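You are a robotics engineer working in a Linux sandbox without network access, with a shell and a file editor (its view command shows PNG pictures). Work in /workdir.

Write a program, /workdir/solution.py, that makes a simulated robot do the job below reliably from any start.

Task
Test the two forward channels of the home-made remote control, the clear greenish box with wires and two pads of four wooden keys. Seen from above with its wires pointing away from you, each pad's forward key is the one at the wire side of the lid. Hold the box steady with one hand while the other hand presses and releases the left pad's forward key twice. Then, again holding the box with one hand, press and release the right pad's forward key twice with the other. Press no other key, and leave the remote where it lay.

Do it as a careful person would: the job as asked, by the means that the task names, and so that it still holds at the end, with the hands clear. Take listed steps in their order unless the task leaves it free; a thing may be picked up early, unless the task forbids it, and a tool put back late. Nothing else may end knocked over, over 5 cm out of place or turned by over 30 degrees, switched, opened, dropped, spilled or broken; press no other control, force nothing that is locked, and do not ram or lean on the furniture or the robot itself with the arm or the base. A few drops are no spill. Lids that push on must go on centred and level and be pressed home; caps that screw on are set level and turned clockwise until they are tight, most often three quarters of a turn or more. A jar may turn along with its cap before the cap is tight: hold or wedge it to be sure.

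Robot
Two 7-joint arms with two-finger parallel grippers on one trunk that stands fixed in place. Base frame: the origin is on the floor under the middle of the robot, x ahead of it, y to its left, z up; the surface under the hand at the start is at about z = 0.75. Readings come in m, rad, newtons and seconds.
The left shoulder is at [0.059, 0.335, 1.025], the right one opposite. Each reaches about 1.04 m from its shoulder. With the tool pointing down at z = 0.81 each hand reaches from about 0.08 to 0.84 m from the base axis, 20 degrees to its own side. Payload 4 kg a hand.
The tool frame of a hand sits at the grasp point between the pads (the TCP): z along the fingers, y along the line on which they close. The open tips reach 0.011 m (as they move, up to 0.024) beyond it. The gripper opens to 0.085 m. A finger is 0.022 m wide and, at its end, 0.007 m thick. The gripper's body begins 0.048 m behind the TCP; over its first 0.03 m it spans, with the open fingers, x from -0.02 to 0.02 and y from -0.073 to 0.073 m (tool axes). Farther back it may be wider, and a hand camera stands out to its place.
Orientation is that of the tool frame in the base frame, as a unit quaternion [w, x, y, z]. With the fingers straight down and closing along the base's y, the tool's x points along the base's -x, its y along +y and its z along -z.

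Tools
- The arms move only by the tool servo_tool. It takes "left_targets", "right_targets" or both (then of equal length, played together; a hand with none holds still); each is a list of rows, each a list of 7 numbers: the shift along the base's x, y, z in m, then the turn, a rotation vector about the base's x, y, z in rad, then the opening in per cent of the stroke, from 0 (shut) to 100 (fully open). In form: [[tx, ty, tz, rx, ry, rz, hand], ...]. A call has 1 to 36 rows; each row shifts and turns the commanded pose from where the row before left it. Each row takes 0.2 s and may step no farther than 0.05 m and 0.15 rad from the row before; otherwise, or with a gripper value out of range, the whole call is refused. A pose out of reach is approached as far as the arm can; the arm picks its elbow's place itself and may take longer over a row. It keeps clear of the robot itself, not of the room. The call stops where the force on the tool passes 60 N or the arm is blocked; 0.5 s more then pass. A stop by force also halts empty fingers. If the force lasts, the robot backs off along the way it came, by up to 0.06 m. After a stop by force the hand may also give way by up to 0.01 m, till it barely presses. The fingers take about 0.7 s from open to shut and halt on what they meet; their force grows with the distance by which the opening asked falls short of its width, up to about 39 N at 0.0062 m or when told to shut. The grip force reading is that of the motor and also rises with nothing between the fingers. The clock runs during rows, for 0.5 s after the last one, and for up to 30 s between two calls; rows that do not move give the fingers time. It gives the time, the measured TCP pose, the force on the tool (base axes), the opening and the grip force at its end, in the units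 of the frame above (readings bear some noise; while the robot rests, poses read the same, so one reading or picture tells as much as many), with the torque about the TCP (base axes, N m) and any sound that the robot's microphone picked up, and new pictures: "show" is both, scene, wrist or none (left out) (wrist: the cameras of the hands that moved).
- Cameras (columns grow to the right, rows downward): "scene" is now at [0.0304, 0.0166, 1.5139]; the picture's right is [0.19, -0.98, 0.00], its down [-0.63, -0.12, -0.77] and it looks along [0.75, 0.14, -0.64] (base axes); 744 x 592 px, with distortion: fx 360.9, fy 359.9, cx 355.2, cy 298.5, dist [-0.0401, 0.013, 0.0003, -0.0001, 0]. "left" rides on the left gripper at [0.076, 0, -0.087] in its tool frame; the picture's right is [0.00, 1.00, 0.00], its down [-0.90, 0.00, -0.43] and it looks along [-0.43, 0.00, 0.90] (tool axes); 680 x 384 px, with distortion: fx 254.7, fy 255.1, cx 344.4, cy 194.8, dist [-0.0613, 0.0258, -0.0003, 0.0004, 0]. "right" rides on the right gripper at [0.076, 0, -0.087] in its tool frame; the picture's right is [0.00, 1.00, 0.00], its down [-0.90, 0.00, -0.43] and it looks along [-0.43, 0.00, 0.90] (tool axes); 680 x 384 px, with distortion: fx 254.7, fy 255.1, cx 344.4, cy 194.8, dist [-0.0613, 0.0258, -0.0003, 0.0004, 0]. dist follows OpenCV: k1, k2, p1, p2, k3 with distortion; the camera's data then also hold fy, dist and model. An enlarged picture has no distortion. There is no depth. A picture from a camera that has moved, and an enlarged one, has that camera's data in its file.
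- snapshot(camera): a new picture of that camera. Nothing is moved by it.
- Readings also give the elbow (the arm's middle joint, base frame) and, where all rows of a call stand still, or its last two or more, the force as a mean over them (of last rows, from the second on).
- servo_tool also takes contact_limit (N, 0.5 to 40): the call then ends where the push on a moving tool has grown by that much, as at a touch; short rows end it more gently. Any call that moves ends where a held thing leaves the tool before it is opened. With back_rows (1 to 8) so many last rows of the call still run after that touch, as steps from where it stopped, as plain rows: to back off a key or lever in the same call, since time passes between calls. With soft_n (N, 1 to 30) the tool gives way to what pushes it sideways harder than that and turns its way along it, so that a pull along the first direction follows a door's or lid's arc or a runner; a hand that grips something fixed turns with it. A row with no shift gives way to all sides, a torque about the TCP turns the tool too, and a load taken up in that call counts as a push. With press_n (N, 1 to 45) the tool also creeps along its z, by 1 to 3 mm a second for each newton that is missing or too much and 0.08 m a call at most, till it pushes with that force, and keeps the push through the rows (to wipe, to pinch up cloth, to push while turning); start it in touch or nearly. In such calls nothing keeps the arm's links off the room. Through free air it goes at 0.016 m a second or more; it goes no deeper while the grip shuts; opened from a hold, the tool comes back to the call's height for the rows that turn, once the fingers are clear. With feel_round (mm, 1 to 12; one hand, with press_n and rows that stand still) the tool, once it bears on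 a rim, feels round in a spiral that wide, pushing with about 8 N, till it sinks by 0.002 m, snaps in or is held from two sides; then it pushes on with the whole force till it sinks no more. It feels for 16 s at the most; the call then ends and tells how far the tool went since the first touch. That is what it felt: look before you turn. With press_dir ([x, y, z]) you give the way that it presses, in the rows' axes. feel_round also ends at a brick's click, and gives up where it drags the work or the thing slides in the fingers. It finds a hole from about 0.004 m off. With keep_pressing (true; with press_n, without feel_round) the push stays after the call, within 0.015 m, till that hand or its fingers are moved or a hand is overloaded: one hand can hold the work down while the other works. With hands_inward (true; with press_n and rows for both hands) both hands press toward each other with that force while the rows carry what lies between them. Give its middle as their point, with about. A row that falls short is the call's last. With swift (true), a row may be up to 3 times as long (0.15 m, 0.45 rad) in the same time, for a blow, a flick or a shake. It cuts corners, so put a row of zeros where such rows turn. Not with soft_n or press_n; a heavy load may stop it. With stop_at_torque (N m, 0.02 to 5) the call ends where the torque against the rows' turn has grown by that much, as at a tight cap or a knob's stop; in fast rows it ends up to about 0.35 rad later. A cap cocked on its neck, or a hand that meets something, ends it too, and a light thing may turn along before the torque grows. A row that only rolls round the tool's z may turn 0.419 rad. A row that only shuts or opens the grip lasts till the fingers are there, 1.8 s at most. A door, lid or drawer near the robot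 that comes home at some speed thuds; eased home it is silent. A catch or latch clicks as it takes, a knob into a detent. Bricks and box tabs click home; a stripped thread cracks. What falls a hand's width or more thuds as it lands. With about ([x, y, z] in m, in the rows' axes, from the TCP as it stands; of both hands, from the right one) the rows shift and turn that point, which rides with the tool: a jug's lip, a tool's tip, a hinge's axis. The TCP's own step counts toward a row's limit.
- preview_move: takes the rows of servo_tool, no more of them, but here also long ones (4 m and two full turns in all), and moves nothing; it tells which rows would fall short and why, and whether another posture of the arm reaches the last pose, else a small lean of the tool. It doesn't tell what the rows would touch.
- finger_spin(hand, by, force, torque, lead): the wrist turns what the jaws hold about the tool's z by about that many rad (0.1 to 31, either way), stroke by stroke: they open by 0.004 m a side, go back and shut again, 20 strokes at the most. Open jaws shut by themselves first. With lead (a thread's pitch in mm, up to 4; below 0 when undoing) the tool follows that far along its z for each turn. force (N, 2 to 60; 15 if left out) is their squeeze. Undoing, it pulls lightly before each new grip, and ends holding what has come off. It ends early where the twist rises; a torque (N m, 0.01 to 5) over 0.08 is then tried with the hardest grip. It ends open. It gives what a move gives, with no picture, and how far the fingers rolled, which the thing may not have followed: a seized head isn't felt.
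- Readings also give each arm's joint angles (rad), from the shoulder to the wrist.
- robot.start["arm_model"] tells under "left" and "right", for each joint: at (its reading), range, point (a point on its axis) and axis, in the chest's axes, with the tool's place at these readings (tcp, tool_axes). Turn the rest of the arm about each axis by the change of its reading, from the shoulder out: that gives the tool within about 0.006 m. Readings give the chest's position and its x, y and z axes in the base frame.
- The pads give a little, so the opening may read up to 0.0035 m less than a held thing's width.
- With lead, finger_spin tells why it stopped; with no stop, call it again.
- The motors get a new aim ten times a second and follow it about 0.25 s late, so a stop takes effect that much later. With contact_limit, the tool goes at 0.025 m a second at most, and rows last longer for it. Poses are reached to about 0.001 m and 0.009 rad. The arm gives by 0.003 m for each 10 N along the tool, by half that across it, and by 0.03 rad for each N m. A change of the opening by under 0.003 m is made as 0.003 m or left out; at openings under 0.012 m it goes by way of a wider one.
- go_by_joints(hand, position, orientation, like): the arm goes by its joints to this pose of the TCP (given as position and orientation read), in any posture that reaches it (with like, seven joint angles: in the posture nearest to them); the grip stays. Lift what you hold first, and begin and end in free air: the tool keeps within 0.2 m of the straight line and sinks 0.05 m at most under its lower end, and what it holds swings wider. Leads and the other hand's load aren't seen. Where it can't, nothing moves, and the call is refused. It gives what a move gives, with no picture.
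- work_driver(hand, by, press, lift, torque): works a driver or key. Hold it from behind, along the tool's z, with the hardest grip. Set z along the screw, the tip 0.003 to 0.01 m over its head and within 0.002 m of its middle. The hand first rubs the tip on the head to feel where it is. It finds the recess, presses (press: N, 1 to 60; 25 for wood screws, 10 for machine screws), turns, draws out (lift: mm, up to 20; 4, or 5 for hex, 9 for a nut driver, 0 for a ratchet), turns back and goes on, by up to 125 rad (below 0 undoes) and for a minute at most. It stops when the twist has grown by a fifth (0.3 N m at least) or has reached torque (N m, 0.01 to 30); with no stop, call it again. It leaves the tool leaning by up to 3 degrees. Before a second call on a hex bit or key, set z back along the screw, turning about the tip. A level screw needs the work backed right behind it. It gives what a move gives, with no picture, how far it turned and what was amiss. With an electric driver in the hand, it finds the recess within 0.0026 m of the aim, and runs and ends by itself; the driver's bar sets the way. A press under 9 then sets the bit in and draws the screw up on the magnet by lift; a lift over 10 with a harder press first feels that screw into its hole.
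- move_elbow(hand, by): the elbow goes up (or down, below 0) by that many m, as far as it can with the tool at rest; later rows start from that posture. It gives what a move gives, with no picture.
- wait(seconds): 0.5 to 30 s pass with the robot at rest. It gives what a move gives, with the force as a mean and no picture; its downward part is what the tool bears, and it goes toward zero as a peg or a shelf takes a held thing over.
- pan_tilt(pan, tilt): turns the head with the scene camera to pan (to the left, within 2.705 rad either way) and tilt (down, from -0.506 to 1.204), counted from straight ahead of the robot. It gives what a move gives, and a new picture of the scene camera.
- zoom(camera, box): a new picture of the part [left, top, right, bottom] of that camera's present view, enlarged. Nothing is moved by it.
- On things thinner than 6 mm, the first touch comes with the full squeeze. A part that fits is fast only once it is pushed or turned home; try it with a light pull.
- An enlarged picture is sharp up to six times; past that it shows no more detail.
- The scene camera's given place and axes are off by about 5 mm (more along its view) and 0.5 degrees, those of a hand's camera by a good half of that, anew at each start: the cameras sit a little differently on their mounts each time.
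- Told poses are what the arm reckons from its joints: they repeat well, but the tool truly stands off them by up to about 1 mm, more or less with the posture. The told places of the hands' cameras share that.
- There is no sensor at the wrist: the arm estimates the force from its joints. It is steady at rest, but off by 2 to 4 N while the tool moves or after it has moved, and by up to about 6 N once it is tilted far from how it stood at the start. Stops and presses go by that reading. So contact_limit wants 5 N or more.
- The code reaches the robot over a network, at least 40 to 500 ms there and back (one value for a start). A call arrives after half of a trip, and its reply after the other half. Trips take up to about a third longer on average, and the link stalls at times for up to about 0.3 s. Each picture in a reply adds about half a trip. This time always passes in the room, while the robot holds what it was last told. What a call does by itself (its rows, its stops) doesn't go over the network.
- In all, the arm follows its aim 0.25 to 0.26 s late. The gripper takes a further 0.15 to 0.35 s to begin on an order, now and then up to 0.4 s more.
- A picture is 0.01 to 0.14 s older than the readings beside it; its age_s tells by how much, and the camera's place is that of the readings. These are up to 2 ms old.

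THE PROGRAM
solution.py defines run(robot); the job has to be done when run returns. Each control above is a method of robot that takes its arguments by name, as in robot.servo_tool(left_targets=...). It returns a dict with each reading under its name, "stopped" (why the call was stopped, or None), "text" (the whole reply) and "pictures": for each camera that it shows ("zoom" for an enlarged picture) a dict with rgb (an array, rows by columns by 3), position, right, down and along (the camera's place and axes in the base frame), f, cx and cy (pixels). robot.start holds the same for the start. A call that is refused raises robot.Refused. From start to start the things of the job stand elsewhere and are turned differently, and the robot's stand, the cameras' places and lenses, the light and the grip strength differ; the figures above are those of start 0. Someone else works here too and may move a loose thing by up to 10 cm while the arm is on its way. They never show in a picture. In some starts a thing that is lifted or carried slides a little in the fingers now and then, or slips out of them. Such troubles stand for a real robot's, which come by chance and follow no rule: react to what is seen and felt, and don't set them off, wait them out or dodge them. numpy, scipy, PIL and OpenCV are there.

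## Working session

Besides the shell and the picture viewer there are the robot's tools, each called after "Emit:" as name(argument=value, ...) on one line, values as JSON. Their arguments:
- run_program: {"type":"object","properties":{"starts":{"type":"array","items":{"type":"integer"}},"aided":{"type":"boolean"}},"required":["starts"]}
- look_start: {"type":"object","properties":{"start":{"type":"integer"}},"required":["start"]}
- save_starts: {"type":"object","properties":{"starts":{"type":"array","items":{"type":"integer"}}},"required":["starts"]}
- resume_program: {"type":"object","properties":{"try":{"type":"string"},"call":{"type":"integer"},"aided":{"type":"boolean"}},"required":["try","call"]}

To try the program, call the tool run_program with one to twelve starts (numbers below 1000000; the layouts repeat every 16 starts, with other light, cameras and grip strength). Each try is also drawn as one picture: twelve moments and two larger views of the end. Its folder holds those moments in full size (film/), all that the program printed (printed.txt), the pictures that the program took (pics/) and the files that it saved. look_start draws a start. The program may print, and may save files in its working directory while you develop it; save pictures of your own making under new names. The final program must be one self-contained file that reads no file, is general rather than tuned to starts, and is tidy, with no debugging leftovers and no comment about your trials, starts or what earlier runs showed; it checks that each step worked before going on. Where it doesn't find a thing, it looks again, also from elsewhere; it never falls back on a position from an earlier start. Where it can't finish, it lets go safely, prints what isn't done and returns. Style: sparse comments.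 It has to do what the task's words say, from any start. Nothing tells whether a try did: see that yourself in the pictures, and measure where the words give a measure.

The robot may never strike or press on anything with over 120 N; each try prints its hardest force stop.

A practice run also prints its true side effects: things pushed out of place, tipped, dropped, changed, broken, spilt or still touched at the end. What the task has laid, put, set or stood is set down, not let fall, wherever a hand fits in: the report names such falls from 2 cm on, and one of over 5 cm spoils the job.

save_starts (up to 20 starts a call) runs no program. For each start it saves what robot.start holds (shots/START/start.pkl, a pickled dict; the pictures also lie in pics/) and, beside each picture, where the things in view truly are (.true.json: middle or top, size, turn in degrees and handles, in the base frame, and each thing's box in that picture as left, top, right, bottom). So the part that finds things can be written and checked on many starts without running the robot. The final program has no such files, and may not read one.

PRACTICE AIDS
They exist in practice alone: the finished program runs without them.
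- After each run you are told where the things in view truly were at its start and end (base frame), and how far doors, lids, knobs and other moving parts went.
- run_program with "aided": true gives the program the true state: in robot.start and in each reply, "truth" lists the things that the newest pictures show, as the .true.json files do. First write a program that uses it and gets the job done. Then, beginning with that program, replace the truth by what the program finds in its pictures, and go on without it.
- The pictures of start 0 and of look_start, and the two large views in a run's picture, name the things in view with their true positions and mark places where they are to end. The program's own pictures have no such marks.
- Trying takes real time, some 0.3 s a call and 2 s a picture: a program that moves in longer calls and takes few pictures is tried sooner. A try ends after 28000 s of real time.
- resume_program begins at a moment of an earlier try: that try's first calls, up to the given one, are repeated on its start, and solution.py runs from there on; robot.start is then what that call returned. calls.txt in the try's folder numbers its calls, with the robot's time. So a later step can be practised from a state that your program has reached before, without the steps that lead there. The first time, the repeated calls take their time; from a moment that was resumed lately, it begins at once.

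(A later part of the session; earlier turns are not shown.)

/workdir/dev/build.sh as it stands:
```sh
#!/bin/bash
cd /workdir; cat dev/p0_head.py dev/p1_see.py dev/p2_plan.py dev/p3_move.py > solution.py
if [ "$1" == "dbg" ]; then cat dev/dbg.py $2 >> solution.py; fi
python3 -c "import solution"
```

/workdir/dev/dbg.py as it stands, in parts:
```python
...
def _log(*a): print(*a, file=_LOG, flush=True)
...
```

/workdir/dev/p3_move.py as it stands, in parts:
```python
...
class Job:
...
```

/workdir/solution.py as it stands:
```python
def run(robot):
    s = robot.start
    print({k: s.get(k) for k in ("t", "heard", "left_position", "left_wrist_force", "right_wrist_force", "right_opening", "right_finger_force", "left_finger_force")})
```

```bash
cd /workdir; for i in 009 010 011 013 014 015 016 017 018 019 020; do d=$(ls -d runs/${i}_*); echo "#### $d $(wc -l < $d/solution.py) lines"; head -c 1500 $d/printed.txt; done
```

```text
#### runs/009_start0 720 lines
start 70.3 [0.7268, -0.1413, 0.8015] [0.2, 2.5, 3.8] [0.7407, -0.0546, 0.7756] [0.8, -1.9, 3.0] 0.07 [ 747.94 -104.08  747.68] 99.42 0.8
(1.5, False) 72.9 [0.727, -0.1412, 0.8006] [-0.3, 2.3, 5.4] [0.7406, -0.0546, 0.7755] [0.9, -1.8, 3.0] 0.07 [ 747.93 -104.07  747.66] 99.44 0.8
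(1.5, False) 76.3 [0.7273, -0.1416, 0.801] [-0.1, 1.6, 4.3] [0.74, -0.0554, 0.7736] [0.5, -1.5, 0.1] 0.0715 [ 748.09 -104.5   747.71] 99.71 0.8
(-13.5, False) 79.6 [0.7273, -0.1415, 0.8143] [1.3, 2.8, 0.8] [0.74, -0.0551, 0.7733] [0.1, -1.6, 0.2] 0.0715 [ 748.15 -104.43  747.75] 99.72 0.92
(10.5, False) 82.8 [0.7274, -0.1415, 0.8039] [0.3, 2.1, 3.4] [0.74, -0.0551, 0.7732] [0.3, -1.4, 0.3] 0.0715 [ 748.17 -104.38  747.79] 99.75 0.81
(1.5, False) 85.4 [0.7275, -0.1416, 0.8025] [0.8, 1.0, 4.7] [0.74, -0.0551, 0.7732] [0.6, -1.3, 0.2] 0.0715 [ 748.2  -104.35  747.75] 99.75 0.8
(1.5, True) 88.1 [0.7273, -0.1413, 0.8012] [0.7, 0.6, 5.5] [0.74, -0.0551, 0.7732] [0.3, -1.1, 0.0] 0.0715 [ 748.19 -104.34  747.77] 99.74 0.8
(-13.5, False) 91.3 [0.7279, -0.1409, 0.8146] [1.3, 1.8, 2.5] [0.74, -0.0551, 0.7732] [0.6, -1.8, -0.1] 0.0715 [ 748.03 -104.3   747.78] 99.73 0.94
(13.5, True) 94.6 [0.7273, -0.141, 0.8015] [1.7, 2.1, 4.0] [0.7399, -0.0551, 0.7731] [0.5, -1.5, -0.1] 0.0715 [ 747.87 -104.3   747.83] 99.71 0.8
(-13.5, False) 97.8 [0.7273, -0.1411, 0.8145] [1.5, 1.8, 0.4] [0.7401, -0.055, 0.7732] [0.7, -1.3, -0.1] 0.0715 [ 748.17 -104.24  747.69] 99.76 0.94
(13.5, True) 101.0 [0.7273, -0.141, 0.8015] [0.6, 2.#### runs/010_start0 90 lines
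48.5 [0.7404, -0.0548, 0.7756] [0.3, -2.0, 2.9] 0.07 36.6 None
75.5 [0.74, -0.055, 0.7743] [0.4, -2.2, 0.0] 0.0713 4.9 None
77.4 [0.7399, -0.0556, 0.7744] [0.6, -2.3, 0.0] 0.07 37.1 None
162.1 [0.74, -0.0555, 0.7745] [0.9, -1.9, 0.5] 0.07 37.3 None
#### runs/011_start0 89 lines
72.2 [0.74, -0.0546, 0.7737] [2.6, 0.7, 0.0] 0.07 36.0 [0.7272, -0.1416, 0.8003] [-0.7, 2.0, 7.8] None
73.7 [0.7401, -0.0549, 0.7746] [2.6, 0.7, -0.2] 0.07 37.7 [0.7272, -0.1419, 0.8004] [-1.1, 1.6, 8.0] None
75.1 [0.7401, -0.0551, 0.7746] [2.9, 0.4, -0.1] 0.07 37.7 [0.7272, -0.142, 0.8004] [-1.1, 1.4, 8.0] None
76.5 [0.7401, -0.0551, 0.7746] [2.8, 0.4, -0.3] 0.07 37.4 [0.7273, -0.1421, 0.8004] [-1.1, 1.4, 7.9] None
77.9 [0.7401, -0.0552, 0.7746] [2.8, 0.2, -0.2] 0.07 38.2 [0.7273, -0.1421, 0.8004] [-1.1, 1.3, 8.0] None
79.4 [0.7401, -0.0552, 0.7746] [2.8, 0.5, 0.0] 0.07 38.4 [0.7273, -0.1421, 0.8004] [-1.1, 1.4, 8.0] None
80.8 [0.74, -0.0552, 0.7746] [2.6, 0.2, 0.0] 0.07 37.6 [0.7273, -0.1421, 0.8004] [-0.9, 1.3, 7.9] None
82.2 [0.74, -0.0551, 0.7746] [2.9, 0.1, -0.1] 0.07 37.9 [0.7273, -0.1421, 0.8004] [-1.0, 1.4, 7.9] None
83.7 [0.74, -0.0551, 0.7747] [2.6, 0.1, -0.1] 0.07 37.1 [0.7273, -0.1421, 0.8004] [-1.0, 1.4, 7.9] None
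86.6 [0.7399, -0.0554, 0.7747] [0.1, -0.7, 0.4] 0.07 37.5 [0.7264, -0.1411, 0.8107] [0.7, 1.9, 1.6] None
#### runs/013_start5 91 lines
2 [745.2 165.4 800.3] [0.9, -0.2, 3.1] L[-0.5, -0.4, -0.2] c4 | c0
2 [745.6 165.5 800.3] [-0.3, 1.3, 5.1] L[-0.4, -0.5, 0.1] c4 | c0
1 [745.5 165.1 800.5] [-0.4, 1.9, 5.3] L[0.3, -0.2, 0.1] c2 | c0
3 [745.6 165.8 800.2] [-0.8, 0.4, 4.9] L[0.0, -0.7, -0.4] c2 | c0
4 [745.4 165.2 800.3] [-1.5, 0.7, 4.1] L[-0.2, -0.3, -0.5] c2 | c0
6 [745.4 165.4 800.2] [-2.2, 0.3, 5.4] L[0.5, -0.1, -0.6] c2 | c0
10 [745.4 165.4 800. ] [-2.3, -0.1, 6.6] L[0.6, 0.1, -0.5] c2 | c0
[745.1 164.9 803.8] [0.1, 0.6, 0.5] L[-0.4, 0.0, 0.2] c0
[745.1 164.9 803.1] [-0.8, 0.9, 0.5] L[-0.4, 0.2, 0.1] c0
[745.1 164.9 803.1] [-0.9, 0.9, 0.4] L[-0.4, 0.3, 0.2] c0
[745.3 165.  802.3] [-0.6, 0.6, 1.1] L[-0.4, 0.4, -0.1] c0
[745.3 165.  802.2] [-0.5, 0.6, 1.2] L[-0.5, 0.4, -0.1] c0
[745.3 164.9 801.7] [-0.5, 0.8, 1.8] L[-0.5, 0.3, -0.4] c0
[745.3 164.9 801.2] [-0.6, 0.8, 2.3] L[-0.4, 0.2, -0.4] c2
[745.2 164.8 800.9] [-0.5, 0.9, 2.4] L[-0.5, 0.4, -0.3] c0
[745.2 164.8 800.6] [-0.8, 0.7, 2.6] L[-0.3, 0.3, -0.5] c0
[745.2 164.8 800.4] [-0.9, 1.0, 3.2] L[-0.4, 0.4, -0.3] c0
[745.3 164.8 800. ] [-1.1, 0.8, 4.2] L[-0.1, 0.3, -0.4] c0
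[745.4 164.8 800. ] [-1.2, 0.7, 4.4] L[-0.1, 0.3, -0.5] c0
[745.4 164.8 799.9] [-1.9, 0.2, 5.4] L[0.2, 0.3, -0.5] c0
[745.4 164.8 799.9] [-1.6, 0.4, 5.2] L[0.3, 0.4, -0.5] c0
[745.5 164.8 799.9] [-1.7, 0.6, 5.2] L[0.4, 0.4, -0.5] c0
[744.4 165.1 807. ] [-0.5, 0.8, 0.3] L[-0.2, 0.3, -0.1] c0
#### runs/014_start5 96 lines
0.6 20 20 20 20 20 20 20 20 20 20
1 20 20 20 20 20 20 20 20 20 20
1.5 20 20 20 20 20 20 20 20 20 20
2.2 20 20 20 20 20 20 20 20 20 20
3.3 20 40 20 20 20 20 20 20 20 20
5 20 20 20 20 20 20 40 20 20 20
10 20 20 20 20 20 20 20 20 20 20
#### runs/015_start2 96 lines
0.7 20 20 20 20 20 20 20 20 20 20 20 20 20 20 20 20 20 20 20 20
1.2 20 20 20 20 20 20 20 20 20 20 20 20 20 20 20 20 20 20 20 20
2 20 20 20 20 20 40 40 20 20 20 20 20 20 20 20 20 40 20 20 20
3 20 20 20 20 20 20 20 20 20 40 20 20 20 20 40 20 20 20 20 20
4.5 20 20 20 20 20 20 20 20 20 20 20 40 40 20 20 20 20 40 20 20
#### runs/016_start7 96 lines
0.7 20 20 20 20 20 20 20 20 20 20 20 20 20 20 20 20 20 20 20 20
1.2 20 20 20 20 20 20 20 20 20 20 40 20 20 20 20 20 20 20 20 20
2 20 20 20 20 20 20 20 20 20 20 20 20 20 20 20 20 20 20 20 20
3 22 20 20 22 42 20 20 20 20 20 20 22 30 20 20 20 20 20 22 20
4.5 20 20 20 40 40 40 20 20 20 20 20 20 40 20 20 40 40 20 40 22
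#### runs/017_start9 96 lines
0.7 20 20 20 20 20 20 20 20 20 20 20 20 20 20 20 20 20 20 20 20
1.2 20 20 20 20 20 20 20 20 20 20 20 20 20 20 20 20 20 20 20 20
2 20 20 20 20 20 20 20 20 20 20 20 20 20 20 20 20 20 20 20 20
3 20 20 20 20 20 20 20 20 20 20 20 20 20 20 20 20 20 20 20 20
4.5 20 20 20 20 20 20 20 20 20 20 20 20 20 20 20 20 20 20 20 20
#### runs/018_start7 96 lines
0.35 0.7 {'40': 1, '20': 45, '00': 14}
0.6 1.2 {'02': 6, '20': 36, '00': 17, '22': 1}
0.9 1.8 {'02': 7, '20': 9, '00': 44}
#### runs/019_start7 89 lines
0 1 0 [861.6 122.3 806.6] [-0.1, -1.7, 0.7] None 61.6
0.34 36 12.24 [862.1 122.3 817.4] [-0.6, -0.5, -0.1] None 69.6
0.34 36 12.24 [862.  122.2 828. ] [-1.0, -1.0, 0.5] None 77.6
-0.68 36 -24.48 [861.4 122.  803.1] [1.5, -0.8, 1.9] None 85.7
0.26 36 9.36 [861.8 122.  814. ] [1.1, -1.6, -0.1] None 93.7
-0.78 12 -9.36 [861.9 122.4 803.6] [-0.8, -1.4, 0.2] None 96.9
-0.6 18 -10.8 [862.5 122.1 801.1] [-2.8, 0.0, 9.0] click, click 101.3
1.2 9 10.8 [861.4 122.2 803.5] [-0.2, 0.0, -0.3] None 104.0
-0.6 18 -10.8 [862.5 122.3 801.1] [-2.2, 0.7, 8.6] click, click 108.4
1.2 9 10.8 [861.4 122.7 803.2] [0.0, 0.2, 0.3] None 111.1
-0.6 18 -10.8 [862.4 122.2 801.2] [-2.8, 0.4, 9.1] click, click 115.5
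1.2 9 10.8 [861.6 122.4 803.3] [0.6, -1.1, 0.2] None 118.1
-0.6 18 -10.8 [862.8 122.2 801.3] [-1.8, 0.3, 9.2] click, click 122.5
1.2 9 10.8 [861.6 122.9 803.7] [0.0, -0.8, 1.2] None 125.3
#### runs/020_start2 88 lines
41.6 [0.7574, -0.0082, 0.7725] [-1.6, 1.6, 1.8] 0.07 1.8 [[0.806, -0.003, 0.76]]
42.9 [0.7574, -0.0081, 0.7725] [-1.5, 1.6, 2.2] 0.07 1.5 [[0.806, -0.003, 0.76]]
45.2 [0.7573, -0.0081, 0.7725] [-1.7, 1.7, 2.2] 0.07 1.8 [[0.806, -0.003, 0.76]]
47.0 [0.7572, -0.0081, 0.7725] [-2.1, 1.8, 1.4] 0.07 18.2 [[0.806, -0.003, 0.76]]
48.3 [0.7572, -0.0081, 0.7725] [-2.1, 1.9, 1.4] 0.07 18.2 [[0.806, -0.003, 0.76]]
```

```bash
cd /workdir; cat > dev/exp_head.py <<'E'
from collections import Counter
import numpy as np, time
def go(robot, hand, steps, **k):
    return robot.servo_tool(**{hand + "_targets": [[0, 0, -round(s, 1) / 1000, 0, 0, 0, 0] for s in steps]}, **k)
def n(r): return str(r.get("heard")).count("click")
def trial(robot, hand, name, down, up, count):
    c = Counter(); zs = []; t0 = time.time(); odd = []
    other = "left" if hand == "right" else "right"
    for i in range(count):
        a = [go(robot, hand, d) for d in down]; b = go(robot, hand, up)
        key = "".join(str(n(x)) for x in a) + "/" + str(n(b))
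        c[key] += 1; zs.append((a[-1][hand + "_position"][2], a[-1][hand + "_wrist_force"][2], b[hand + "_position"][2]))
        if sum(map(n, a)) + n(b) != 2: odd.append((i, a[-1][other + "_finger_force"]))
    print(name, dict(c), np.round(np.mean(zs, axis=0), 4), np.round(np.std(zs, axis=0), 4), odd[:10], f"{time.time() - t0:.0f}s", flush=True)
E
cat dev/exp_head.py - > solution.py <<'E'
def run(robot):
    up = [-1.5] * 7
    h = "left"
    trial(robot, h, "0.6", [[0.6] * 17 + [0.3]], [-1.2] * 8 + [-0.9], 60)
    trial(robot, h, "0.3", [[0.3] * 35], [-1.2] * 8 + [-0.9], 60)
    trial(robot, h, "1.5", [[1.5] * 7], [-1.2] * 8 + [-0.9], 60)
    trial(robot, h, "3.5", [[3.5] * 3], [-1.2] * 8 + [-0.9], 60)
    trial(robot, h, "touch+6", [[1.5] * 3, [6]], [-1.2] * 8 + [-0.9], 60)
    trial(robot, h, "10.5", [[10.5]], [-1.2] * 8 + [-0.9], 60)
E
```

```text
(no output)
```

Emit:
resume_program(try="028_start114011", call=57)

```text
start 114011: the program ran to its end; ended at 2296 s after 780 calls; force stops 0; side effects: remote is still touched; remote lid is still touched; picture: runs/032_start114011/film.png
truly, at the start (base frame, m): remote control middle [0.834, -0.106, 0.76], turned -112.0 degrees; left pad forward key middle [0.864, -0.083, 0.775], slid to -0.0 (shut 0.0, open 0.002); spare motor middle [0.835, -0.411, 0.758], turned -30.0 degrees; spare motor middle [0.84, -0.51, 0.758], turned -110.0 degrees; left pad reverse key middle [0.84, -0.073, 0.775], slid to -0.0 (shut 0.0, open 0.002); lithium cell middle [0.814, -0.098, 0.759], turned -112.0 degrees; craft stick offcut middle [0.825, 0.302, 0.751], turned 10.0 degrees; lithium cell middle [0.876, -0.315, 0.761], turned -89.0 degrees; left pad outer key middle [0.858, -0.065, 0.775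], slid to -0.0 (shut 0.0, open 0.002); remote control lid middle [0.833, -0.104, 0.77], turned to -0.0 degrees (shut 0.0, open 125.0); left pad inner key middle [0.846, -0.09, 0.775], slid to -0.0 (shut 0.0, open 0.002); near gear motor middle [0.844, -0.207, 0.755], turned 89.0 degrees; craft stick middle [0.89, 0.185, 0.751], turned -87.0 degrees; solder coil middle [0.89, -0.44, 0.754], turned -90.0 degrees; near small motor middle [0.848, -0.187, 0.758], turned 71.0 degrees; craft stick middle [0.897, 0.212, 0.751], turned -80.0 degrees
truly, at the end (base frame, m): remote control middle [0.834, -0.105, 0.76], turned -112.0 degrees; left pad forward key middle [0.864, -0.083, 0.775], slid to -0.0 (shut 0.0, open 0.002); right pad forward key middle [0.84, -0.145, 0.775], slid to -0.0 (shut 0.0, open 0.002); right pad outer key middle [0.823, -0.151, 0.775], slid to -0.0 (shut 0.0, open 0.002); right pad reverse key middle [0.815, -0.134, 0.775], slid to -0.0 (shut 0.0, open 0.002); right pad inner key middle [0.832, -0.128, 0.775], slid to -0.0 (shut 0.0, open 0.002); remote control lid middle [0.833, -0.104, 0.77], turned to -0.0 degrees (shut 0.0, open 125.0); near small motor flag middle [0.843, -0.185, 0.758], turned to -0.0 degrees (shut 0.0, open 360.0); near small motor middle [0.848, -0.187, 0.758], turned 71.0 degrees; lithium cell middle [0.814, -0.097, 0.759], turned -112.0 degrees; left pad inner key middle [0.846, -0.09, 0.775], slid to -0.0 (shut 0.0, open 0.002); near gear motor middle [0.844, -0.207, 0.755], turned 89.0 degrees; left pad reverse key middle [0.839, -0.072, 0.775], slid to -0.0 (shut 0.0, open 0.002); left pad outer key middle [0.858, -0.065, 0.775], slid to -0.0 (shut 0.0, open 0.002); far gear motor flag middle [0.901, -0.164, 0.755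], turned to 628592.0 degrees (shut 0.0, open 360.0); far gear motor middle [0.923, -0.16, 0.755], turned 100.0 degrees
truly, parts that move: left pad forward key slides from 0 (shut) to 2 (open) mm: -0 at the start, -0 to 1.5 on the way, -0 at the end; left pad reverse key slides from 0 (shut) to 2 (open) mm: -0 at the start, -0 to -0 on the way, -0 at the end; left pad outer key slides from 0 (shut) to 2 (open) mm: -0 at the start, -0 to -0 on the way, -0 at the end; remote control lid turns from 0 (shut) to 125 (open) degrees: -0 at the start, -0 to -0 on the way, -0 at the end; left pad inner key slides from 0 (shut) to 2 (open) mm: -0 at the start, -0 to -0 on the way, -0 at the end; right pad forward key slides from 0 (shut) to 2 (open) mm: -0 at the start, -0 to -0 on the way, -0 at the end; right pad outer key slides from 0 (shut) to 2 (open) mm: -0 at the start, -0 to -0 on the way, -0 at the end; right pad reverse key slides from 0 (shut) to 2 (open) mm: -0 at the start, -0 to -0 on the way, -0 at the end
0.6 {'2/0': 49, '2/2': 2, '4/0': 7, '4/2': 2} [0.7979 6.2033 0.804 ] [1.000e-04 8.374e-01 3.000e-04] [(4, 17.9), (19, 18.0), (21, 18.3), (22, 18.2), (23, 17.9), (26, 18.3), (28, 18.1), (31, 17.8), (34, 18.0), (45, 18.5)] 1305s
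0.3 {'2/0': 52, '2/2': 1, '4/0': 6, '4/2': 1} [0.7979 6.2283 0.8041] [1.000e-04 8.393e-01 3.000e-04] [(7, 18.2), (10, 18.0), (11, 18.3), (14, 17.9), (31, 17.8), (33, 17.9), (35, 18.2), (50, 18.2)] 1675s
1.5 {'2/0': 57, '4/0': 3} [0.798 5.645 0.804] [1.000e-04 9.228e-01 3.000e-04] [(2, 17.8), (11, 17.9), (38, 17.6)] 1043s
3.5 {'2/0': 60} [0.7981 5.065  0.8041] [1.000e-04 8.721e-01 3.000e-04] [] 843s
touch+6 {'02/0': 57, '42/0': 1, '40/0': 2} [0.798  5.3283 0.804 ] [1.0000e-04 1.0983e+00 4.0000e-04] [(14, 17.9), (22, 18.3), (33, 18.0)] 1067s
10.5 {'2/0': 58, '2/2': 2} [0.7982 4.5317 0.804 ] [1.000e-04 8.078e-01 3.000e-04] [(42, 18.2), (46, 17.3)] 648s
```

```bash
cd /workdir; cat > dev/exp1.py <<'E'

def _n(r): return str(r.get("heard")).count("click")
def _go(arms, hand, steps, **k):
    return arms.robot.r.servo_tool(**{hand + "_targets": [[0, 0, -round(s, 1) / 1000, 0, 0, 0, 0] for s in steps]}, **k)
def _trial(arms, hand, name, down, up, count):
    c = Counter(); zs = []; odd = []
    other = "left" if hand == "right" else "right"
    for i in range(count):
        a = _go(arms, hand, down); b = _go(arms, hand, up)
        c[f"{_n(a)}/{_n(b)}"] += 1; zs.append((a[hand + "_position"][2] * 1000, a[hand + "_wrist_force"][2] - b[hand + "_wrist_force"][2], b[hand + "_position"][2] * 1000))
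        if _n(a) + _n(b) != 2: odd.append((i, a[other + "_finger_force"]))
    _log("EXP", name, dict(c), np.round(np.mean(zs, axis=0), 1), odd[:6])
_stroke = Job.stroke
def _exp_stroke(self, hand):
    arms = self.arms
    if len(self.to_press) % 2 == 0:
        EXPERIMENT(arms, hand)
    return _stroke(self, hand)
Job.stroke = _exp_stroke
def EXPERIMENT(arms, hand):
    _trial(arms, hand, "one11", [11], [-11], 20)
    _go(arms, hand, [-6])
    _trial(arms, hand, "one17", [17], [-17], 12)
    _go(arms, hand, [2, 2, 2])
E
dev/build.sh dbg dev/exp1.py
```

```text
(no output)
```

Emit:
run_program(starts=[2,5,7,11,0,3,8,13], aided=true)

```text
start 2: the program ran to its end; ended at 263 s after 199 calls; force stops 0; side effects: none; picture: runs/033_start2/film.png
truly, at the start (base frame, m): remote control middle [0.805, -0.005, 0.76], turned 3.0 degrees; left pad forward key middle [0.772, 0.012, 0.775], slid to -0.0 (shut 0.0, open 0.002); right pad forward key middle [0.838, 0.017, 0.775], slid to -0.0 (shut 0.0, open 0.002); far small motor middle [0.811, 0.088, 0.758], turned -178.0 degrees; blue and red wire middle [0.832, 0.108, 0.753]; green and black wire middle [0.832, 0.106, 0.754]; far gear motor middle [0.83, 0.098, 0.755], turned 174.0 degrees; remote control lid middle [0.804, -0.007, 0.77], turned to -0.0 degrees (shut 0.0, open 125.0); green and black wire middle [0.846, 0.142, 0.753]; blue and red wire middle [0.848, 0.141, 0.753]; right pad inner key middle [0.826, 0.003, 0.775], slid to -0.0 (shut 0.0, open 0.002); lithium cell middle [0.806, -0.027, 0.759], turned 3.0 degrees; right pad reverse key middle [0.839, -0.01, 0.775], slid to -0.0 (shut 0.0, open 0.002); right pad outer key middle [0.851, 0.004, 0.775], slid to -0.0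 (shut 0.0, open 0.002); near small motor middle [0.872, 0.041, 0.758], turned -174.0 degrees; spare motor middle [0.835, -0.311, 0.758], turned -30.0 degrees
truly, at the end (base frame, m): remote control middle [0.805, -0.005, 0.76], turned 3.0 degrees; left pad forward key middle [0.772, 0.012, 0.775], slid to -0.0 (shut 0.0, open 0.002); right pad forward key middle [0.838, 0.018, 0.775], slid to -0.0 (shut 0.0, open 0.002); craft stick offcut middle [0.825, 0.402, 0.751], turned 10.0 degrees; spare motor middle [0.835, -0.311, 0.758], turned -30.0 degrees; spare motor middle [0.84, -0.41, 0.758], turned -110.0 degrees; wire snippet middle [0.826, -0.475, 0.751], turned -120.0 degrees; wire snippet middle [0.86, -0.28, 0.751], turned -70.0 degrees; solder coil middle [0.89, -0.34, 0.754], turned -90.0 degrees; craft stick middle [0.89, 0.366, 0.751], turned -82.0 degrees; craft stick middle [0.89, 0.285, 0.751], turned -87.0 degrees; craft stick middle [0.897, 0.312, 0.751], turned -80.0 degrees; lithium cell middle [0.876, -0.215, 0.761], turned -89.0 degrees; craft stick middle [0.904, 0.339, 0.751], turned -87.0 degrees; pliers middle [0.854, -0.582, 0.756], turned -78.0 degrees; green and black wire middle [0.846, 0.142, 0.753]
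truly, parts that move: left pad forward key slides from 0 (shut) to 2 (open) mm: -0 at the start, -0 to 1.5 on the way, -0 at the end; right pad forward key slides from 0 (shut) to 2 (open) mm: -0 at the start, -0 to 1.5 on the way, -0 at the end; remote control lid turns from 0 (shut) to 125 (open) degrees: -0 at the start, -0 to -0 on the way, -0 at the end; right pad inner key slides from 0 (shut) to 2 (open) mm: -0 at the start, -0 to -0 on the way, -0 at the end; right pad reverse key slides from 0 (shut) to 2 (open) mm: -0 at the start, -0 to -0 on the way, -0 at the end; right pad outer key slides from 0 (shut) to 2 (open) mm: -0 at the start, -0 to -0 on the way, -0 at the end; spare motor shaft turns from 0 (shut) to 360 (open) degrees: -0 at the start, -0 to -0 on the way, -0 at the end; left pad outer key slides from 0 (shut) to 2 (open) mm: -0 at the start, -0 to -0 on the way, -0 at the end
Both forward keys have been pressed and released twice.
The remote lies 1 mm from where it lay.

start 5: the program ran to its end; ended at 308 s after 193 calls; force stops 0; side effects: none; picture: runs/033_start5/film.png
truly, at the start (base frame, m): remote control middle [0.789, 0.164, 0.76], turned 136.0 degrees; left pad forward key middle [0.799, 0.128, 0.775], slid to -0.0 (shut 0.0, open 0.002); right pad forward key middle [0.75, 0.173, 0.775], slid to -0.0 (shut 0.0, open 0.002); near gear motor flag middle [0.7, 0.213, 0.755], turned to 0.0 degrees (shut 0.0, open 360.0); near gear motor middle [0.691, 0.193, 0.755], turned -23.0 degrees; near small motor middle [0.709, 0.182, 0.758], turned -41.0 degrees; near small motor flag middle [0.712, 0.186, 0.758], turned to -0.0 degrees (shut 0.0, open 360.0); right pad outer key middle [0.751, 0.192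, 0.775], slid to -0.0 (shut 0.0, open 0.002); green and black wire middle [0.653, 0.095, 0.753]; blue and red wire middle [0.653, 0.096, 0.753]; right pad reverse key middle [0.769, 0.193, 0.775], slid to -0.0 (shut 0.0, open 0.002); right pad inner key middle [0.768, 0.175, 0.775], slid to -0.0 (shut 0.0, open 0.002); craft stick offcut middle [0.775, 0.402, 0.751], turned 10.0 degrees; far gear motor middle [0.696, 0.113, 0.755], turned -53.0 degrees; green and black wire middle [0.689, 0.108, 0.754]; blue and red wire middle [0.687, 0.107, 0.753]
truly, at the end (base frame, m): remote control middle [0.789, 0.163, 0.76], turned 136.0 degrees; left pad forward key middle [0.799, 0.127, 0.775], slid to -0.0 (shut 0.0, open 0.002); right pad forward key middle [0.75, 0.172, 0.775], slid to -0.0 (shut 0.0, open 0.002); near gear motor middle [0.691, 0.193, 0.755], turned -23.0 degrees; craft stick offcut middle [0.775, 0.402, 0.751], turned 10.0 degrees; spare motor middle [0.785, -0.31, 0.758], turned -30.0 degrees; spare motor middle [0.79, -0.41, 0.758], turned -110.0 degrees; near small motor flag middle [0.712, 0.186, 0.758], turned to -0.0 degrees (shut 0.0, open 360.0); near small motor middle [0.709, 0.182, 0.758], turned -41.0 degrees; right pad outer key middle [0.751, 0.191, 0.775], slid to -0.0 (shut 0.0, open 0.002); right pad reverse key middle [0.769, 0.191, 0.775], slid to -0.0 (shut 0.0, open 0.002); right pad inner key middle [0.769, 0.173, 0.775], slid to -0.0 (shut 0.0, open 0.002); wire snippet middle [0.81, -0.279, 0.751], turned -70.0 degrees; solder coil middle [0.84, -0.34, 0.754], turned -90.0 degrees; craft stick middle [0.84, 0.366, 0.751], turned -82.0 degrees; far gear motor middle [0.696, 0.113, 0.755], turned -53.0 degrees
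truly, parts that move: left pad forward key slides from 0 (shut) to 2 (open) mm: -0 at the start, -0 to 1.5 on the way, -0 at the end; right pad forward key slides from 0 (shut) to 2 (open) mm: -0 at the start, -0 to 1.5 on the way, -0 at the end; near gear motor flag turns from 0 (shut) to 360 (open) degrees: 0 at the start, 0 to 0 on the way, 0 at the end; near small motor flag turns from 0 (shut) to 360 (open) degrees: -0 at the start, -0 to -0 on the way, -0 at the end; right pad outer key slides from 0 (shut) to 2 (open) mm: -0 at the start, -0 to -0 on the way, -0 at the end; right pad reverse key slides from 0 (shut) to 2 (open) mm: -0 at the start, -0 to -0 on the way, -0 at the end; right pad inner key slides from 0 (shut) to 2 (open) mm: -0 at the start, -0 to -0 on the way, -0 at the end; far gear motor flag turns from 0 (shut) to 360 (open) degrees: -0 at the start, -0 to 24291.6 on the way, 24291.6 at the end
Both forward keys have been pressed and released twice.
The remote lies 2 mm from where it lay.

start 7: the program ran to its end; ended at 285 s after 199 calls; force stops 1, the hardest at 60 N; side effects: none; picture: runs/033_start7/film.png
truly, at the start (base frame, m): remote control middle [0.835, 0.096, 0.76], turned -110.0 degrees; left pad forward key middle [0.864, 0.119, 0.775], slid to -0.0 (shut 0.0, open 0.002); right pad forward key middle [0.842, 0.057, 0.775], slid to -0.0 (shut 0.0, open 0.002); right pad outer key middle [0.824, 0.05, 0.775], slid to -0.0 (shut 0.0, open 0.002); right pad reverse key middle [0.816, 0.067, 0.775], slid to -0.0 (shut 0.0, open 0.002); near gear motor middle [0.847, -0.005, 0.755], turned 90.0 degrees; lithium cell middle [0.826, -0.265, 0.761], turned -89.0 degrees; near small motor middle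 [0.85, 0.016, 0.758], turned 72.0 degrees; right pad inner key middle [0.833, 0.073, 0.775], slid to -0.0 (shut 0.0, open 0.002); lithium cell middle [0.814, 0.104, 0.759], turned -110.0 degrees; remote control lid middle [0.833, 0.098, 0.77], turned to -0.0 degrees (shut 0.0, open 125.0); cell tray middle [0.85, -0.265, 0.757], turned -90.0 degrees; spare motor middle [0.785, -0.361, 0.758], turned -30.0 degrees; left pad inner key middle [0.846, 0.112, 0.775], slid to -0.0 (shut 0.0, open 0.002); lithium cell middle [0.874, -0.265, 0.761], turned -89.0 degrees; left pad reverse key middle [0.839, 0.129, 0.775], slid to -0.0 (shut 0.0, open 0.002)
truly, at the end (base frame, m): remote control middle [0.835, 0.097, 0.76], turned -110.0 degrees; left pad forward key middle [0.864, 0.12, 0.775], slid to -0.0 (shut 0.0, open 0.002); right pad forward key middle [0.842, 0.058, 0.775], slid to -0.0 (shut 0.0, open 0.002); craft stick offcut middle [0.775, 0.352, 0.751], turned 10.0 degrees; spare motor middle [0.785, -0.361, 0.758], turned -30.0 degrees; spare motor middle [0.79, -0.46, 0.758], turned -110.0 degrees; lithium cell middle [0.826, -0.265, 0.761], turned -89.0 degrees; wire snippet middle [0.776, -0.525, 0.751], turned -120.0 degrees; solder coil middle [0.84, -0.39, 0.754], turned -90.0 degrees; craft stick middle [0.84, 0.316, 0.751], turned -82.0 degrees; craft stick offcut middle [0.775, 0.55, 0.751], turned -18.0 degrees; cardboard plate middle [0.85, 0.44, 0.751], turned -86.0 degrees; craft stick middle [0.854, 0.289, 0.751], turned -87.0 degrees; cell tray middle [0.85, -0.265, 0.757], turned -90.0 degrees; craft stick middle [0.847, 0.262, 0.751], turned -80.0 degrees; craft stick middle [0.84, 0.235, 0.751], turned -87.0 degrees
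truly, parts that move: left pad forward key slides from 0 (shut) to 2 (open) mm: -0 at the start, -0 to 1.5 on the way, -0 at the end; right pad forward key slides from 0 (shut) to 2 (open) mm: -0 at the start, -0 to 1.5 on the way, -0 at the end; right pad outer key slides from 0 (shut) to 2 (open) mm: -0 at the start, -0 to -0 on the way, -0 at the end; right pad reverse key slides from 0 (shut) to 2 (open) mm: -0 at the start, -0 to -0 on the way, -0 at the end; right pad inner key slides from 0 (shut) to 2 (open) mm: -0 at the start, -0 to -0 on the way, -0 at the end; remote control lid turns from 0 (shut) to 125 (open) degrees: -0 at the start, -0 to -0 on the way, -0 at the end; left pad inner key slides from 0 (shut) to 2 (open) mm: -0 at the start, -0 to -0 on the way, -0 at the end; left pad reverse key slides from 0 (shut) to 2 (open) mm: -0 at the start, -0 to -0 on the way, -0 at the end
Both forward keys have been pressed and released twice.
The remote lies 2 mm from where it lay.

start 11: the program ran to its end; ended at 242 s after 204 calls; force stops 0; side effects: none; picture: runs/033_start11/film.png
truly, at the start (base frame, m): remote control middle [0.834, -0.106, 0.76], turned -112.0 degrees; left pad forward key middle [0.864, -0.083, 0.775], slid to -0.0 (shut 0.0, open 0.002); right pad forward key middle [0.841, -0.146, 0.775], slid to -0.0 (shut 0.0, open 0.002)
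truly, at the end (base frame, m): remote control middle [0.834, -0.104, 0.76], turned -111.0 degrees; left pad forward key middle [0.864, -0.081, 0.775], slid to -0.0 (shut 0.0, open 0.002); right pad forward key middle [0.841, -0.144, 0.775], slid to -0.0 (shut 0.0, open 0.002); craft stick offcut middle [0.825, 0.302, 0.751], turned 10.0 degrees; spare motor middle [0.835, -0.411, 0.758], turned -30.0 degrees; wire snippet middle [0.86, -0.38, 0.751], turned -70.0 degrees; near gear motor flag middle [0.822, -0.206, 0.755], turned to 17325.1 degrees (shut 0.0, open 360.0); lithium cell middle [0.876, -0.315, 0.761], turned -89.0 degrees; spare motor middle [0.84, -0.51, 0.758], turned -110.0 degrees; near gear motor middle [0.844, -0.207, 0.755], turned 89.0 degrees; right pad outer key middle [0.823, -0.15, 0.775], slid to -0.0 (shut 0.0, open 0.002); right pad reverse key middle [0.815, -0.133, 0.775], slid to -0.0 (shut 0.0, open 0.002); near small motor flag middle [0.843, -0.185, 0.758], turned to -0.0 degrees (shut 0.0, open 360.0); near small motor middle [0.848, -0.187, 0.758], turned 71.0 degrees; solder coil middle [0.89, -0.44, 0.754], turned -90.0 degrees; cell tray middle [0.9, -0.315, 0.757], turned -90.0 degrees
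truly, parts that move: left pad forward key slides from 0 (shut) to 2 (open) mm: -0 at the start, -0 to 1.5 on the way, -0 at the end; right pad forward key slides from 0 (shut) to 2 (open) mm: -0 at the start, -0 to 1.5 on the way, -0 at the end; right pad outer key slides from 0 (shut) to 2 (open) mm: -0 at the start, -0 to -0 on the way, -0 at the end; right pad reverse key slides from 0 (shut) to 2 (open) mm: -0 at the start, -0 to -0 on the way, -0 at the end; near gear motor flag turns from 0 (shut) to 360 (open) degrees: 0 at the start, 0 to 17325.1 on the way, 17325.1 at the end; near small motor flag turns from 0 (shut) to 360 (open) degrees: -0 at the start, -0 to -0 on the way, -0 at the end; right pad inner key slides from 0 (shut) to 2 (open) mm: -0 at the start, -0 to -0 on the way, -0 at the end; remote control lid turns from 0 (shut) to 125 (open) degrees: -0 at the start, -0 to -0 on the way, -0 at the end
Both forward keys have been pressed and released twice.
The remote lies 2 mm from where it lay.

start 0: the program ran to its end; ended at 296 s after 200 calls; force stops 0; side effects: none; picture: runs/033_start0/film.png
truly, at the start (base frame, m): remote control middle [0.747, -0.103, 0.76], turned 99.0 degrees; left pad forward key middle [0.733, -0.137, 0.775], slid to -0.0 (shut 0.0, open 0.002); right pad forward key middle [0.721, -0.071, 0.775], slid to -0.0 (shut 0.0, open 0.002); green and black wire middle [0.597, -0.075, 0.753]; blue and red wire middle [0.598, -0.074, 0.753]; blue and red wire middle [0.631, -0.087, 0.753]; green and black wire middle [0.633, -0.087, 0.754]; far small motor middle [0.654, -0.105, 0.758], turned -82.0 degrees; far gear motor middle [0.642, -0.087, 0.755], turned -91.0 degrees; near gear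 motor middle [0.687, -0.02, 0.755], turned -60.0 degrees; near small motor middle [0.694, -0.04, 0.758], turned -78.0 degrees; left pad outer key middle [0.748, -0.149, 0.775], slid to -0.0 (shut 0.0, open 0.002); craft stick offcut middle [0.725, 0.352, 0.751], turned 10.0 degrees; craft stick middle [0.79, 0.235, 0.751], turned -87.0 degrees; left pad inner key middle [0.745, -0.122, 0.775], slid to -0.0 (shut 0.0, open 0.002); left pad reverse key middle [0.759, -0.133, 0.775], slid to -0.0 (shut 0.0, open 0.002)
truly, at the end (base frame, m): remote control middle [0.748, -0.104, 0.76], turned 100.0 degrees; left pad forward key middle [0.734, -0.139, 0.775], slid to -0.0 (shut 0.0, open 0.002); right pad forward key middle [0.722, -0.073, 0.775], slid to -0.0 (shut 0.0, open 0.002); spare motor middle [0.735, -0.36, 0.758], turned -30.0 degrees; craft stick offcut middle [0.725, 0.352, 0.751], turned 10.0 degrees; spare motor middle [0.74, -0.46, 0.758], turned -110.0 degrees; lithium cell middle [0.776, -0.265, 0.761], turned -89.0 degrees; solder coil middle [0.79, -0.39, 0.754], turned -90.0 degrees; craft stick middle [0.79, 0.316, 0.751], turned -82.0 degrees; cardboard plate middle [0.8, 0.44, 0.751], turned -86.0 degrees; craft stick middle [0.804, 0.289, 0.751], turned -87.0 degrees; cell tray middle [0.8, -0.265, 0.757], turned -90.0 degrees; craft stick middle [0.797, 0.262, 0.751], turned -80.0 degrees; craft stick offcut middle [0.725, 0.55, 0.751], turned -18.0 degrees; craft stick middle [0.79, 0.235, 0.751], turned -87.0 degrees; left pad outer key middle [0.749, -0.151, 0.775], slid to -0.0 (shut 0.0, open 0.002)
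truly, parts that move: left pad forward key slides from 0 (shut) to 2 (open) mm: -0 at the start, -0 to 1.5 on the way, -0 at the end; right pad forward key slides from 0 (shut) to 2 (open) mm: -0 at the start, -0 to 1.5 on the way, -0 at the end; left pad outer key slides from 0 (shut) to 2 (open) mm: -0 at the start, -0 to -0 on the way, -0 at the end; left pad inner key slides from 0 (shut) to 2 (open) mm: -0 at the start, -0 to -0 on the way, -0 at the end; left pad reverse key slides from 0 (shut) to 2 (open) mm: -0 at the start, -0 to -0 on the way, -0 at the end; right pad outer key slides from 0 (shut) to 2 (open) mm: -0 at the start, -0 to -0 on the way, -0 at the end; right pad reverse key slides from 0 (shut) to 2 (open) mm: -0 at the start, -0 to -0 on the way, -0 at the end; right pad inner key slides from 0 (shut) to 2 (open) mm: -0 at the start, -0 to -0 on the way, -0 at the end
Both forward keys have been pressed and released twice.
The remote lies 2 mm from where it lay.

start 3: the program ran to its end; ended at 252 s after 193 calls; force stops 0; side effects: none; picture: runs/033_start3/film.png
truly, at the start (base frame, m): remote control middle [0.758, -0.026, 0.76], turned -121.0 degrees; right pad forward key middle [0.758, -0.066, 0.775], slid to -0.0 (shut 0.0, open 0.002); craft stick offcut middle [0.775, 0.352, 0.751], turned 10.0 degrees; lithium cell middle [0.74, -0.015, 0.759], turned -121.0 degrees; near gear motor middle [0.751, -0.128, 0.755], turned 79.0 degrees; right pad outer key middle [0.739, -0.069, 0.775], slid to -0.0 (shut 0.0, open 0.002); craft stick middle [0.84, 0.235, 0.751], turned -87.0 degrees; right pad reverse key middle [0.734, -0.051, 0.775], slid to -0.0 (shut 0.0, open 0.002); near small motor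 flag middle [0.753, -0.106, 0.758], turned to -0.0 degrees (shut 0.0, open 360.0); near small motor middle [0.758, -0.108, 0.758], turned 61.0 degrees; craft stick middle [0.847, 0.262, 0.751], turned -80.0 degrees; remote control lid middle [0.757, -0.024, 0.77], turned to -0.0 degrees (shut 0.0, open 125.0); craft stick middle [0.84, 0.316, 0.751], turned -82.0 degrees; craft stick middle [0.854, 0.289, 0.751], turned -87.0 degrees; spare motor middle [0.785, -0.361, 0.758], turned -30.0 degrees; lithium cell middle [0.826, -0.265, 0.761], turned -89.0 degrees
truly, at the end (base frame, m): remote control middle [0.758, -0.024, 0.76], turned -121.0 degrees; left pad forward key middle [0.791, -0.007, 0.775], slid to -0.0 (shut 0.0, open 0.002); right pad forward key middle [0.758, -0.065, 0.775], slid to -0.0 (shut 0.0, open 0.002); craft stick offcut middle [0.775, 0.352, 0.751], turned 10.0 degrees; spare motor middle [0.785, -0.361, 0.758], turned -30.0 degrees; spare motor middle [0.79, -0.46, 0.758], turned -110.0 degrees; lithium cell middle [0.826, -0.265, 0.761], turned -89.0 degrees; solder coil middle [0.84, -0.39, 0.754], turned -90.0 degrees; craft stick middle [0.84, 0.316, 0.751], turned -82.0 degrees; near gear motor flag middle [0.729, -0.124, 0.755], turned to 21118.9 degrees (shut 0.0, open 360.0); cardboard plate middle [0.85, 0.44, 0.751], turned -86.0 degrees; craft stick middle [0.854, 0.289, 0.751], turned -87.0 degrees; near gear motor middle [0.751, -0.128, 0.755], turned 79.0 degrees; craft stick middle [0.847, 0.262, 0.751], turned -80.0 degrees; cell tray middle [0.85, -0.265, 0.757], turned -90.0 degrees; craft stick middle [0.84, 0.235, 0.751], turned -87.0 degrees
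truly, parts that move: right pad forward key slides from 0 (shut) to 2 (open) mm: -0 at the start, -0 to 1.5 on the way, -0 at the end; right pad outer key slides from 0 (shut) to 2 (open) mm: -0 at the start, -0 to -0 on the way, -0 at the end; right pad reverse key slides from 0 (shut) to 2 (open) mm: -0 at the start, -0 to -0 on the way, -0 at the end; near small motor flag turns from 0 (shut) to 360 (open) degrees: -0 at the start, -0 to -0 on the way, -0 at the end; remote control lid turns from 0 (shut) to 125 (open) degrees: -0 at the start, -0 to -0 on the way, -0 at the end; left pad forward key slides from 0 (shut) to 2 (open) mm: -0 at the start, -0 to 1.5 on the way, -0 at the end; near gear motor flag turns from 0 (shut) to 360 (open) degrees: 0 at the start, 0 to 21118.9 on the way, 21118.9 at the end; right pad inner key slides from 0 (shut) to 2 (open) mm: -0 at the start, -0 to -0 on the way, -0 at the end
Both forward keys have been pressed and released twice.
The remote lies 3 mm from where it lay.

start 8: the program ran to its end; ended at 388 s after 305 calls; force stops 1, the hardest at 60 N; side effects: none; picture: runs/033_start8/film.png
truly, at the start (base frame, m): remote control middle [0.821, 0.105, 0.76], turned -109.0 degrees; left pad forward key middle [0.849, 0.129, 0.775], slid to -0.0 (shut 0.0, open 0.002); right pad forward key middle [0.829, 0.066, 0.775], slid to -0.0 (shut 0.0, open 0.002); spare motor middle [0.785, -0.361, 0.758], turned -30.0 degrees; lithium cell middle [0.826, -0.265, 0.761], turned -89.0 degrees; craft stick offcut middle [0.775, 0.352, 0.751], turned 10.0 degrees; cell tray middle [0.85, -0.265, 0.757], turned -90.0 degrees
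truly, at the end (base frame, m): remote control middle [0.822, 0.108, 0.76], turned -109.0 degrees; left pad forward key middle [0.85, 0.132, 0.775], slid to -0.0 (shut 0.0, open 0.002); right pad forward key middle [0.83, 0.069, 0.775], slid to -0.0 (shut 0.0, open 0.002); craft stick offcut middle [0.775, 0.352, 0.751], turned 10.0 degrees; spare motor middle [0.785, -0.361, 0.758], turned -30.0 degrees; spare motor middle [0.79, -0.46, 0.758], turned -110.0 degrees; lithium cell middle [0.826, -0.265, 0.761], turned -89.0 degrees; solder coil middle [0.84, -0.39, 0.754], turned -90.0 degrees; craft stick middle [0.84, 0.316, 0.751], turned -82.0 degrees; cardboard plate middle [0.85, 0.44, 0.751], turned -86.0 degrees; craft stick middle [0.854, 0.289, 0.751], turned -87.0 degrees; craft stick middle [0.847, 0.262, 0.751], turned -80.0 degrees; cell tray middle [0.85, -0.265, 0.757], turned -90.0 degrees; craft stick middle [0.84, 0.235, 0.751], turned -87.0 degrees; lithium cell middle [0.874, -0.265, 0.761], turned -89.0 degrees; left pad reverse key middle [0.825, 0.141, 0.775], slid to -0.0 (shut 0.0, open 0.002)
truly, parts that move: left pad forward key slides from 0 (shut) to 2 (open) mm: -0 at the start, -0 to 1.5 on the way, -0 at the end; right pad forward key slides from 0 (shut) to 2 (open) mm: -0 at the start, -0 to 1.5 on the way, -0 at the end; left pad reverse key slides from 0 (shut) to 2 (open) mm: -0 at the start, -0 to -0 on the way, -0 at the end; left pad outer key slides from 0 (shut) to 2 (open) mm: -0 at the start, -0 to -0 on the way, -0 at the end; left pad inner key slides from 0 (shut) to 2 (open) mm: -0 at the start, -0 to -0 on the way, -0 at the end; remote control lid turns from 0 (shut) to 125 (open) degrees: -0 at the start, -0 to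 -0 on the way, -0 at the end; right pad outer key slides from 0 (shut) to 2 (open) mm: -0 at the start, -0 to -0 on the way, -0 at the end; right pad reverse key slides from 0 (shut) to 2 (open) mm: -0 at the start, -0 to -0 on the way, -0 at the end
Setback: the left forward key did not click
Both forward keys have been pressed and released twice.
The remote lies 3 mm from where it lay.

start 13: the program ran to its end; ended at 414 s after 305 calls; force stops 1, the hardest at 60 N; side effects: none; picture: runs/033_start13/film.png
truly, at the start (base frame, m): remote control middle [0.712, -0.067, 0.76], turned -133.0 degrees; left pad forward key middle [0.748, -0.057, 0.775], slid to -0.0 (shut 0.0, open 0.002); right pad forward key middle [0.703, -0.107, 0.775], slid to -0.0 (shut 0.0, open 0.002); near gear motor flag middle [0.664, -0.156, 0.755], turned to 0.0 degrees (shut 0.0, open 360.0); near gear motor middle [0.684, -0.165, 0.755], turned 68.0 degrees; craft stick offcut middle [0.725, 0.352, 0.751], turned 10.0 degrees; right pad outer key middle [0.684, -0.106, 0.775], slid to -0.0 (shut 0.0, open 0.002); near small motor flag middle [0.691, -0.144, 0.758], turned to -0.0 degrees (shut 0.0, open 360.0); near small motor middle [0.695, -0.148, 0.758], turned 49.0 degrees; craft stick middle [0.79, 0.235, 0.751], turned -87.0 degrees; right pad reverse key middle [0.684, -0.087, 0.775], slid to -0.0 (shut 0.0, open 0.002); lithium cell middle [0.696, -0.052, 0.759], turned -133.0 degrees; craft stick middle [0.797, 0.262, 0.751], turned -80.0 degrees; right pad inner key middle [0.702, -0.088, 0.775], slid to -0.0 (shut 0.0, open 0.002); remote control lid middle [0.711, -0.065, 0.77], turned to -0.0 degrees (shut 0.0, open 125.0); left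 pad inner key middle [0.728, -0.057, 0.775], slid to -0.0 (shut 0.0, open 0.002)
truly, at the end (base frame, m): remote control middle [0.712, -0.064, 0.76], turned -132.0 degrees; left pad forward key middle [0.748, -0.053, 0.775], slid to -0.0 (shut 0.0, open 0.002); right pad forward key middle [0.705, -0.104, 0.775], slid to -0.0 (shut 0.0, open 0.002); spare motor middle [0.735, -0.36, 0.758], turned -30.0 degrees; craft stick offcut middle [0.725, 0.352, 0.751], turned 10.0 degrees; spare motor middle [0.74, -0.46, 0.758], turned -110.0 degrees; lithium cell middle [0.776, -0.265, 0.761], turned -89.0 degrees; solder coil middle [0.79, -0.39, 0.754], turned -90.0 degrees; craft stick middle [0.79, 0.316, 0.751], turned -82.0 degrees; near gear motor middle [0.684, -0.165, 0.755], turned 68.0 degrees; near gear motor flag middle [0.663, -0.156, 0.755], turned to 40729.4 degrees (shut 0.0, open 360.0); wire snippet middle [0.726, -0.525, 0.751], turned -120.0 degrees; cardboard plate middle [0.8, 0.44, 0.751], turned -86.0 degrees; craft stick middle [0.804, 0.289, 0.751], turned -87.0 degrees; near small motor middle [0.695, -0.148, 0.758], turned 49.0 degrees; near small motor flag middle [0.691, -0.144, 0.758], turned to -0.0 degrees (shut 0.0, open 360.0)
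truly, parts that move: left pad forward key slides from 0 (shut) to 2 (open) mm: -0 at the start, -0 to 1.5 on the way, -0 at the end; right pad forward key slides from 0 (shut) to 2 (open) mm: -0 at the start, -0 to 1.5 on the way, -0 at the end; near gear motor flag turns from 0 (shut) to 360 (open) degrees: 0 at the start, 0 to 40729.4 on the way, 40729.4 at the end; right pad outer key slides from 0 (shut) to 2 (open) mm: -0 at the start, -0 to -0 on the way, -0 at the end; near small motor flag turns from 0 (shut) to 360 (open) degrees: -0 at the start, -0 to -0 on the way, -0 at the end; right pad reverse key slides from 0 (shut) to 2 (open) mm: -0 at the start, -0 to -0 on the way, -0 at the end; right pad inner key slides from 0 (shut) to 2 (open) mm: -0 at the start, -0 to -0 on the way, -0 at the end; remote control lid turns from 0 (shut) to 125 (open) degrees: -0 at the start, -0 to -0 on the way, -0 at the end
Setback: the left forward key did not click
Both forward keys have been pressed and released twice.
The remote lies 4 mm from where it lay.
```

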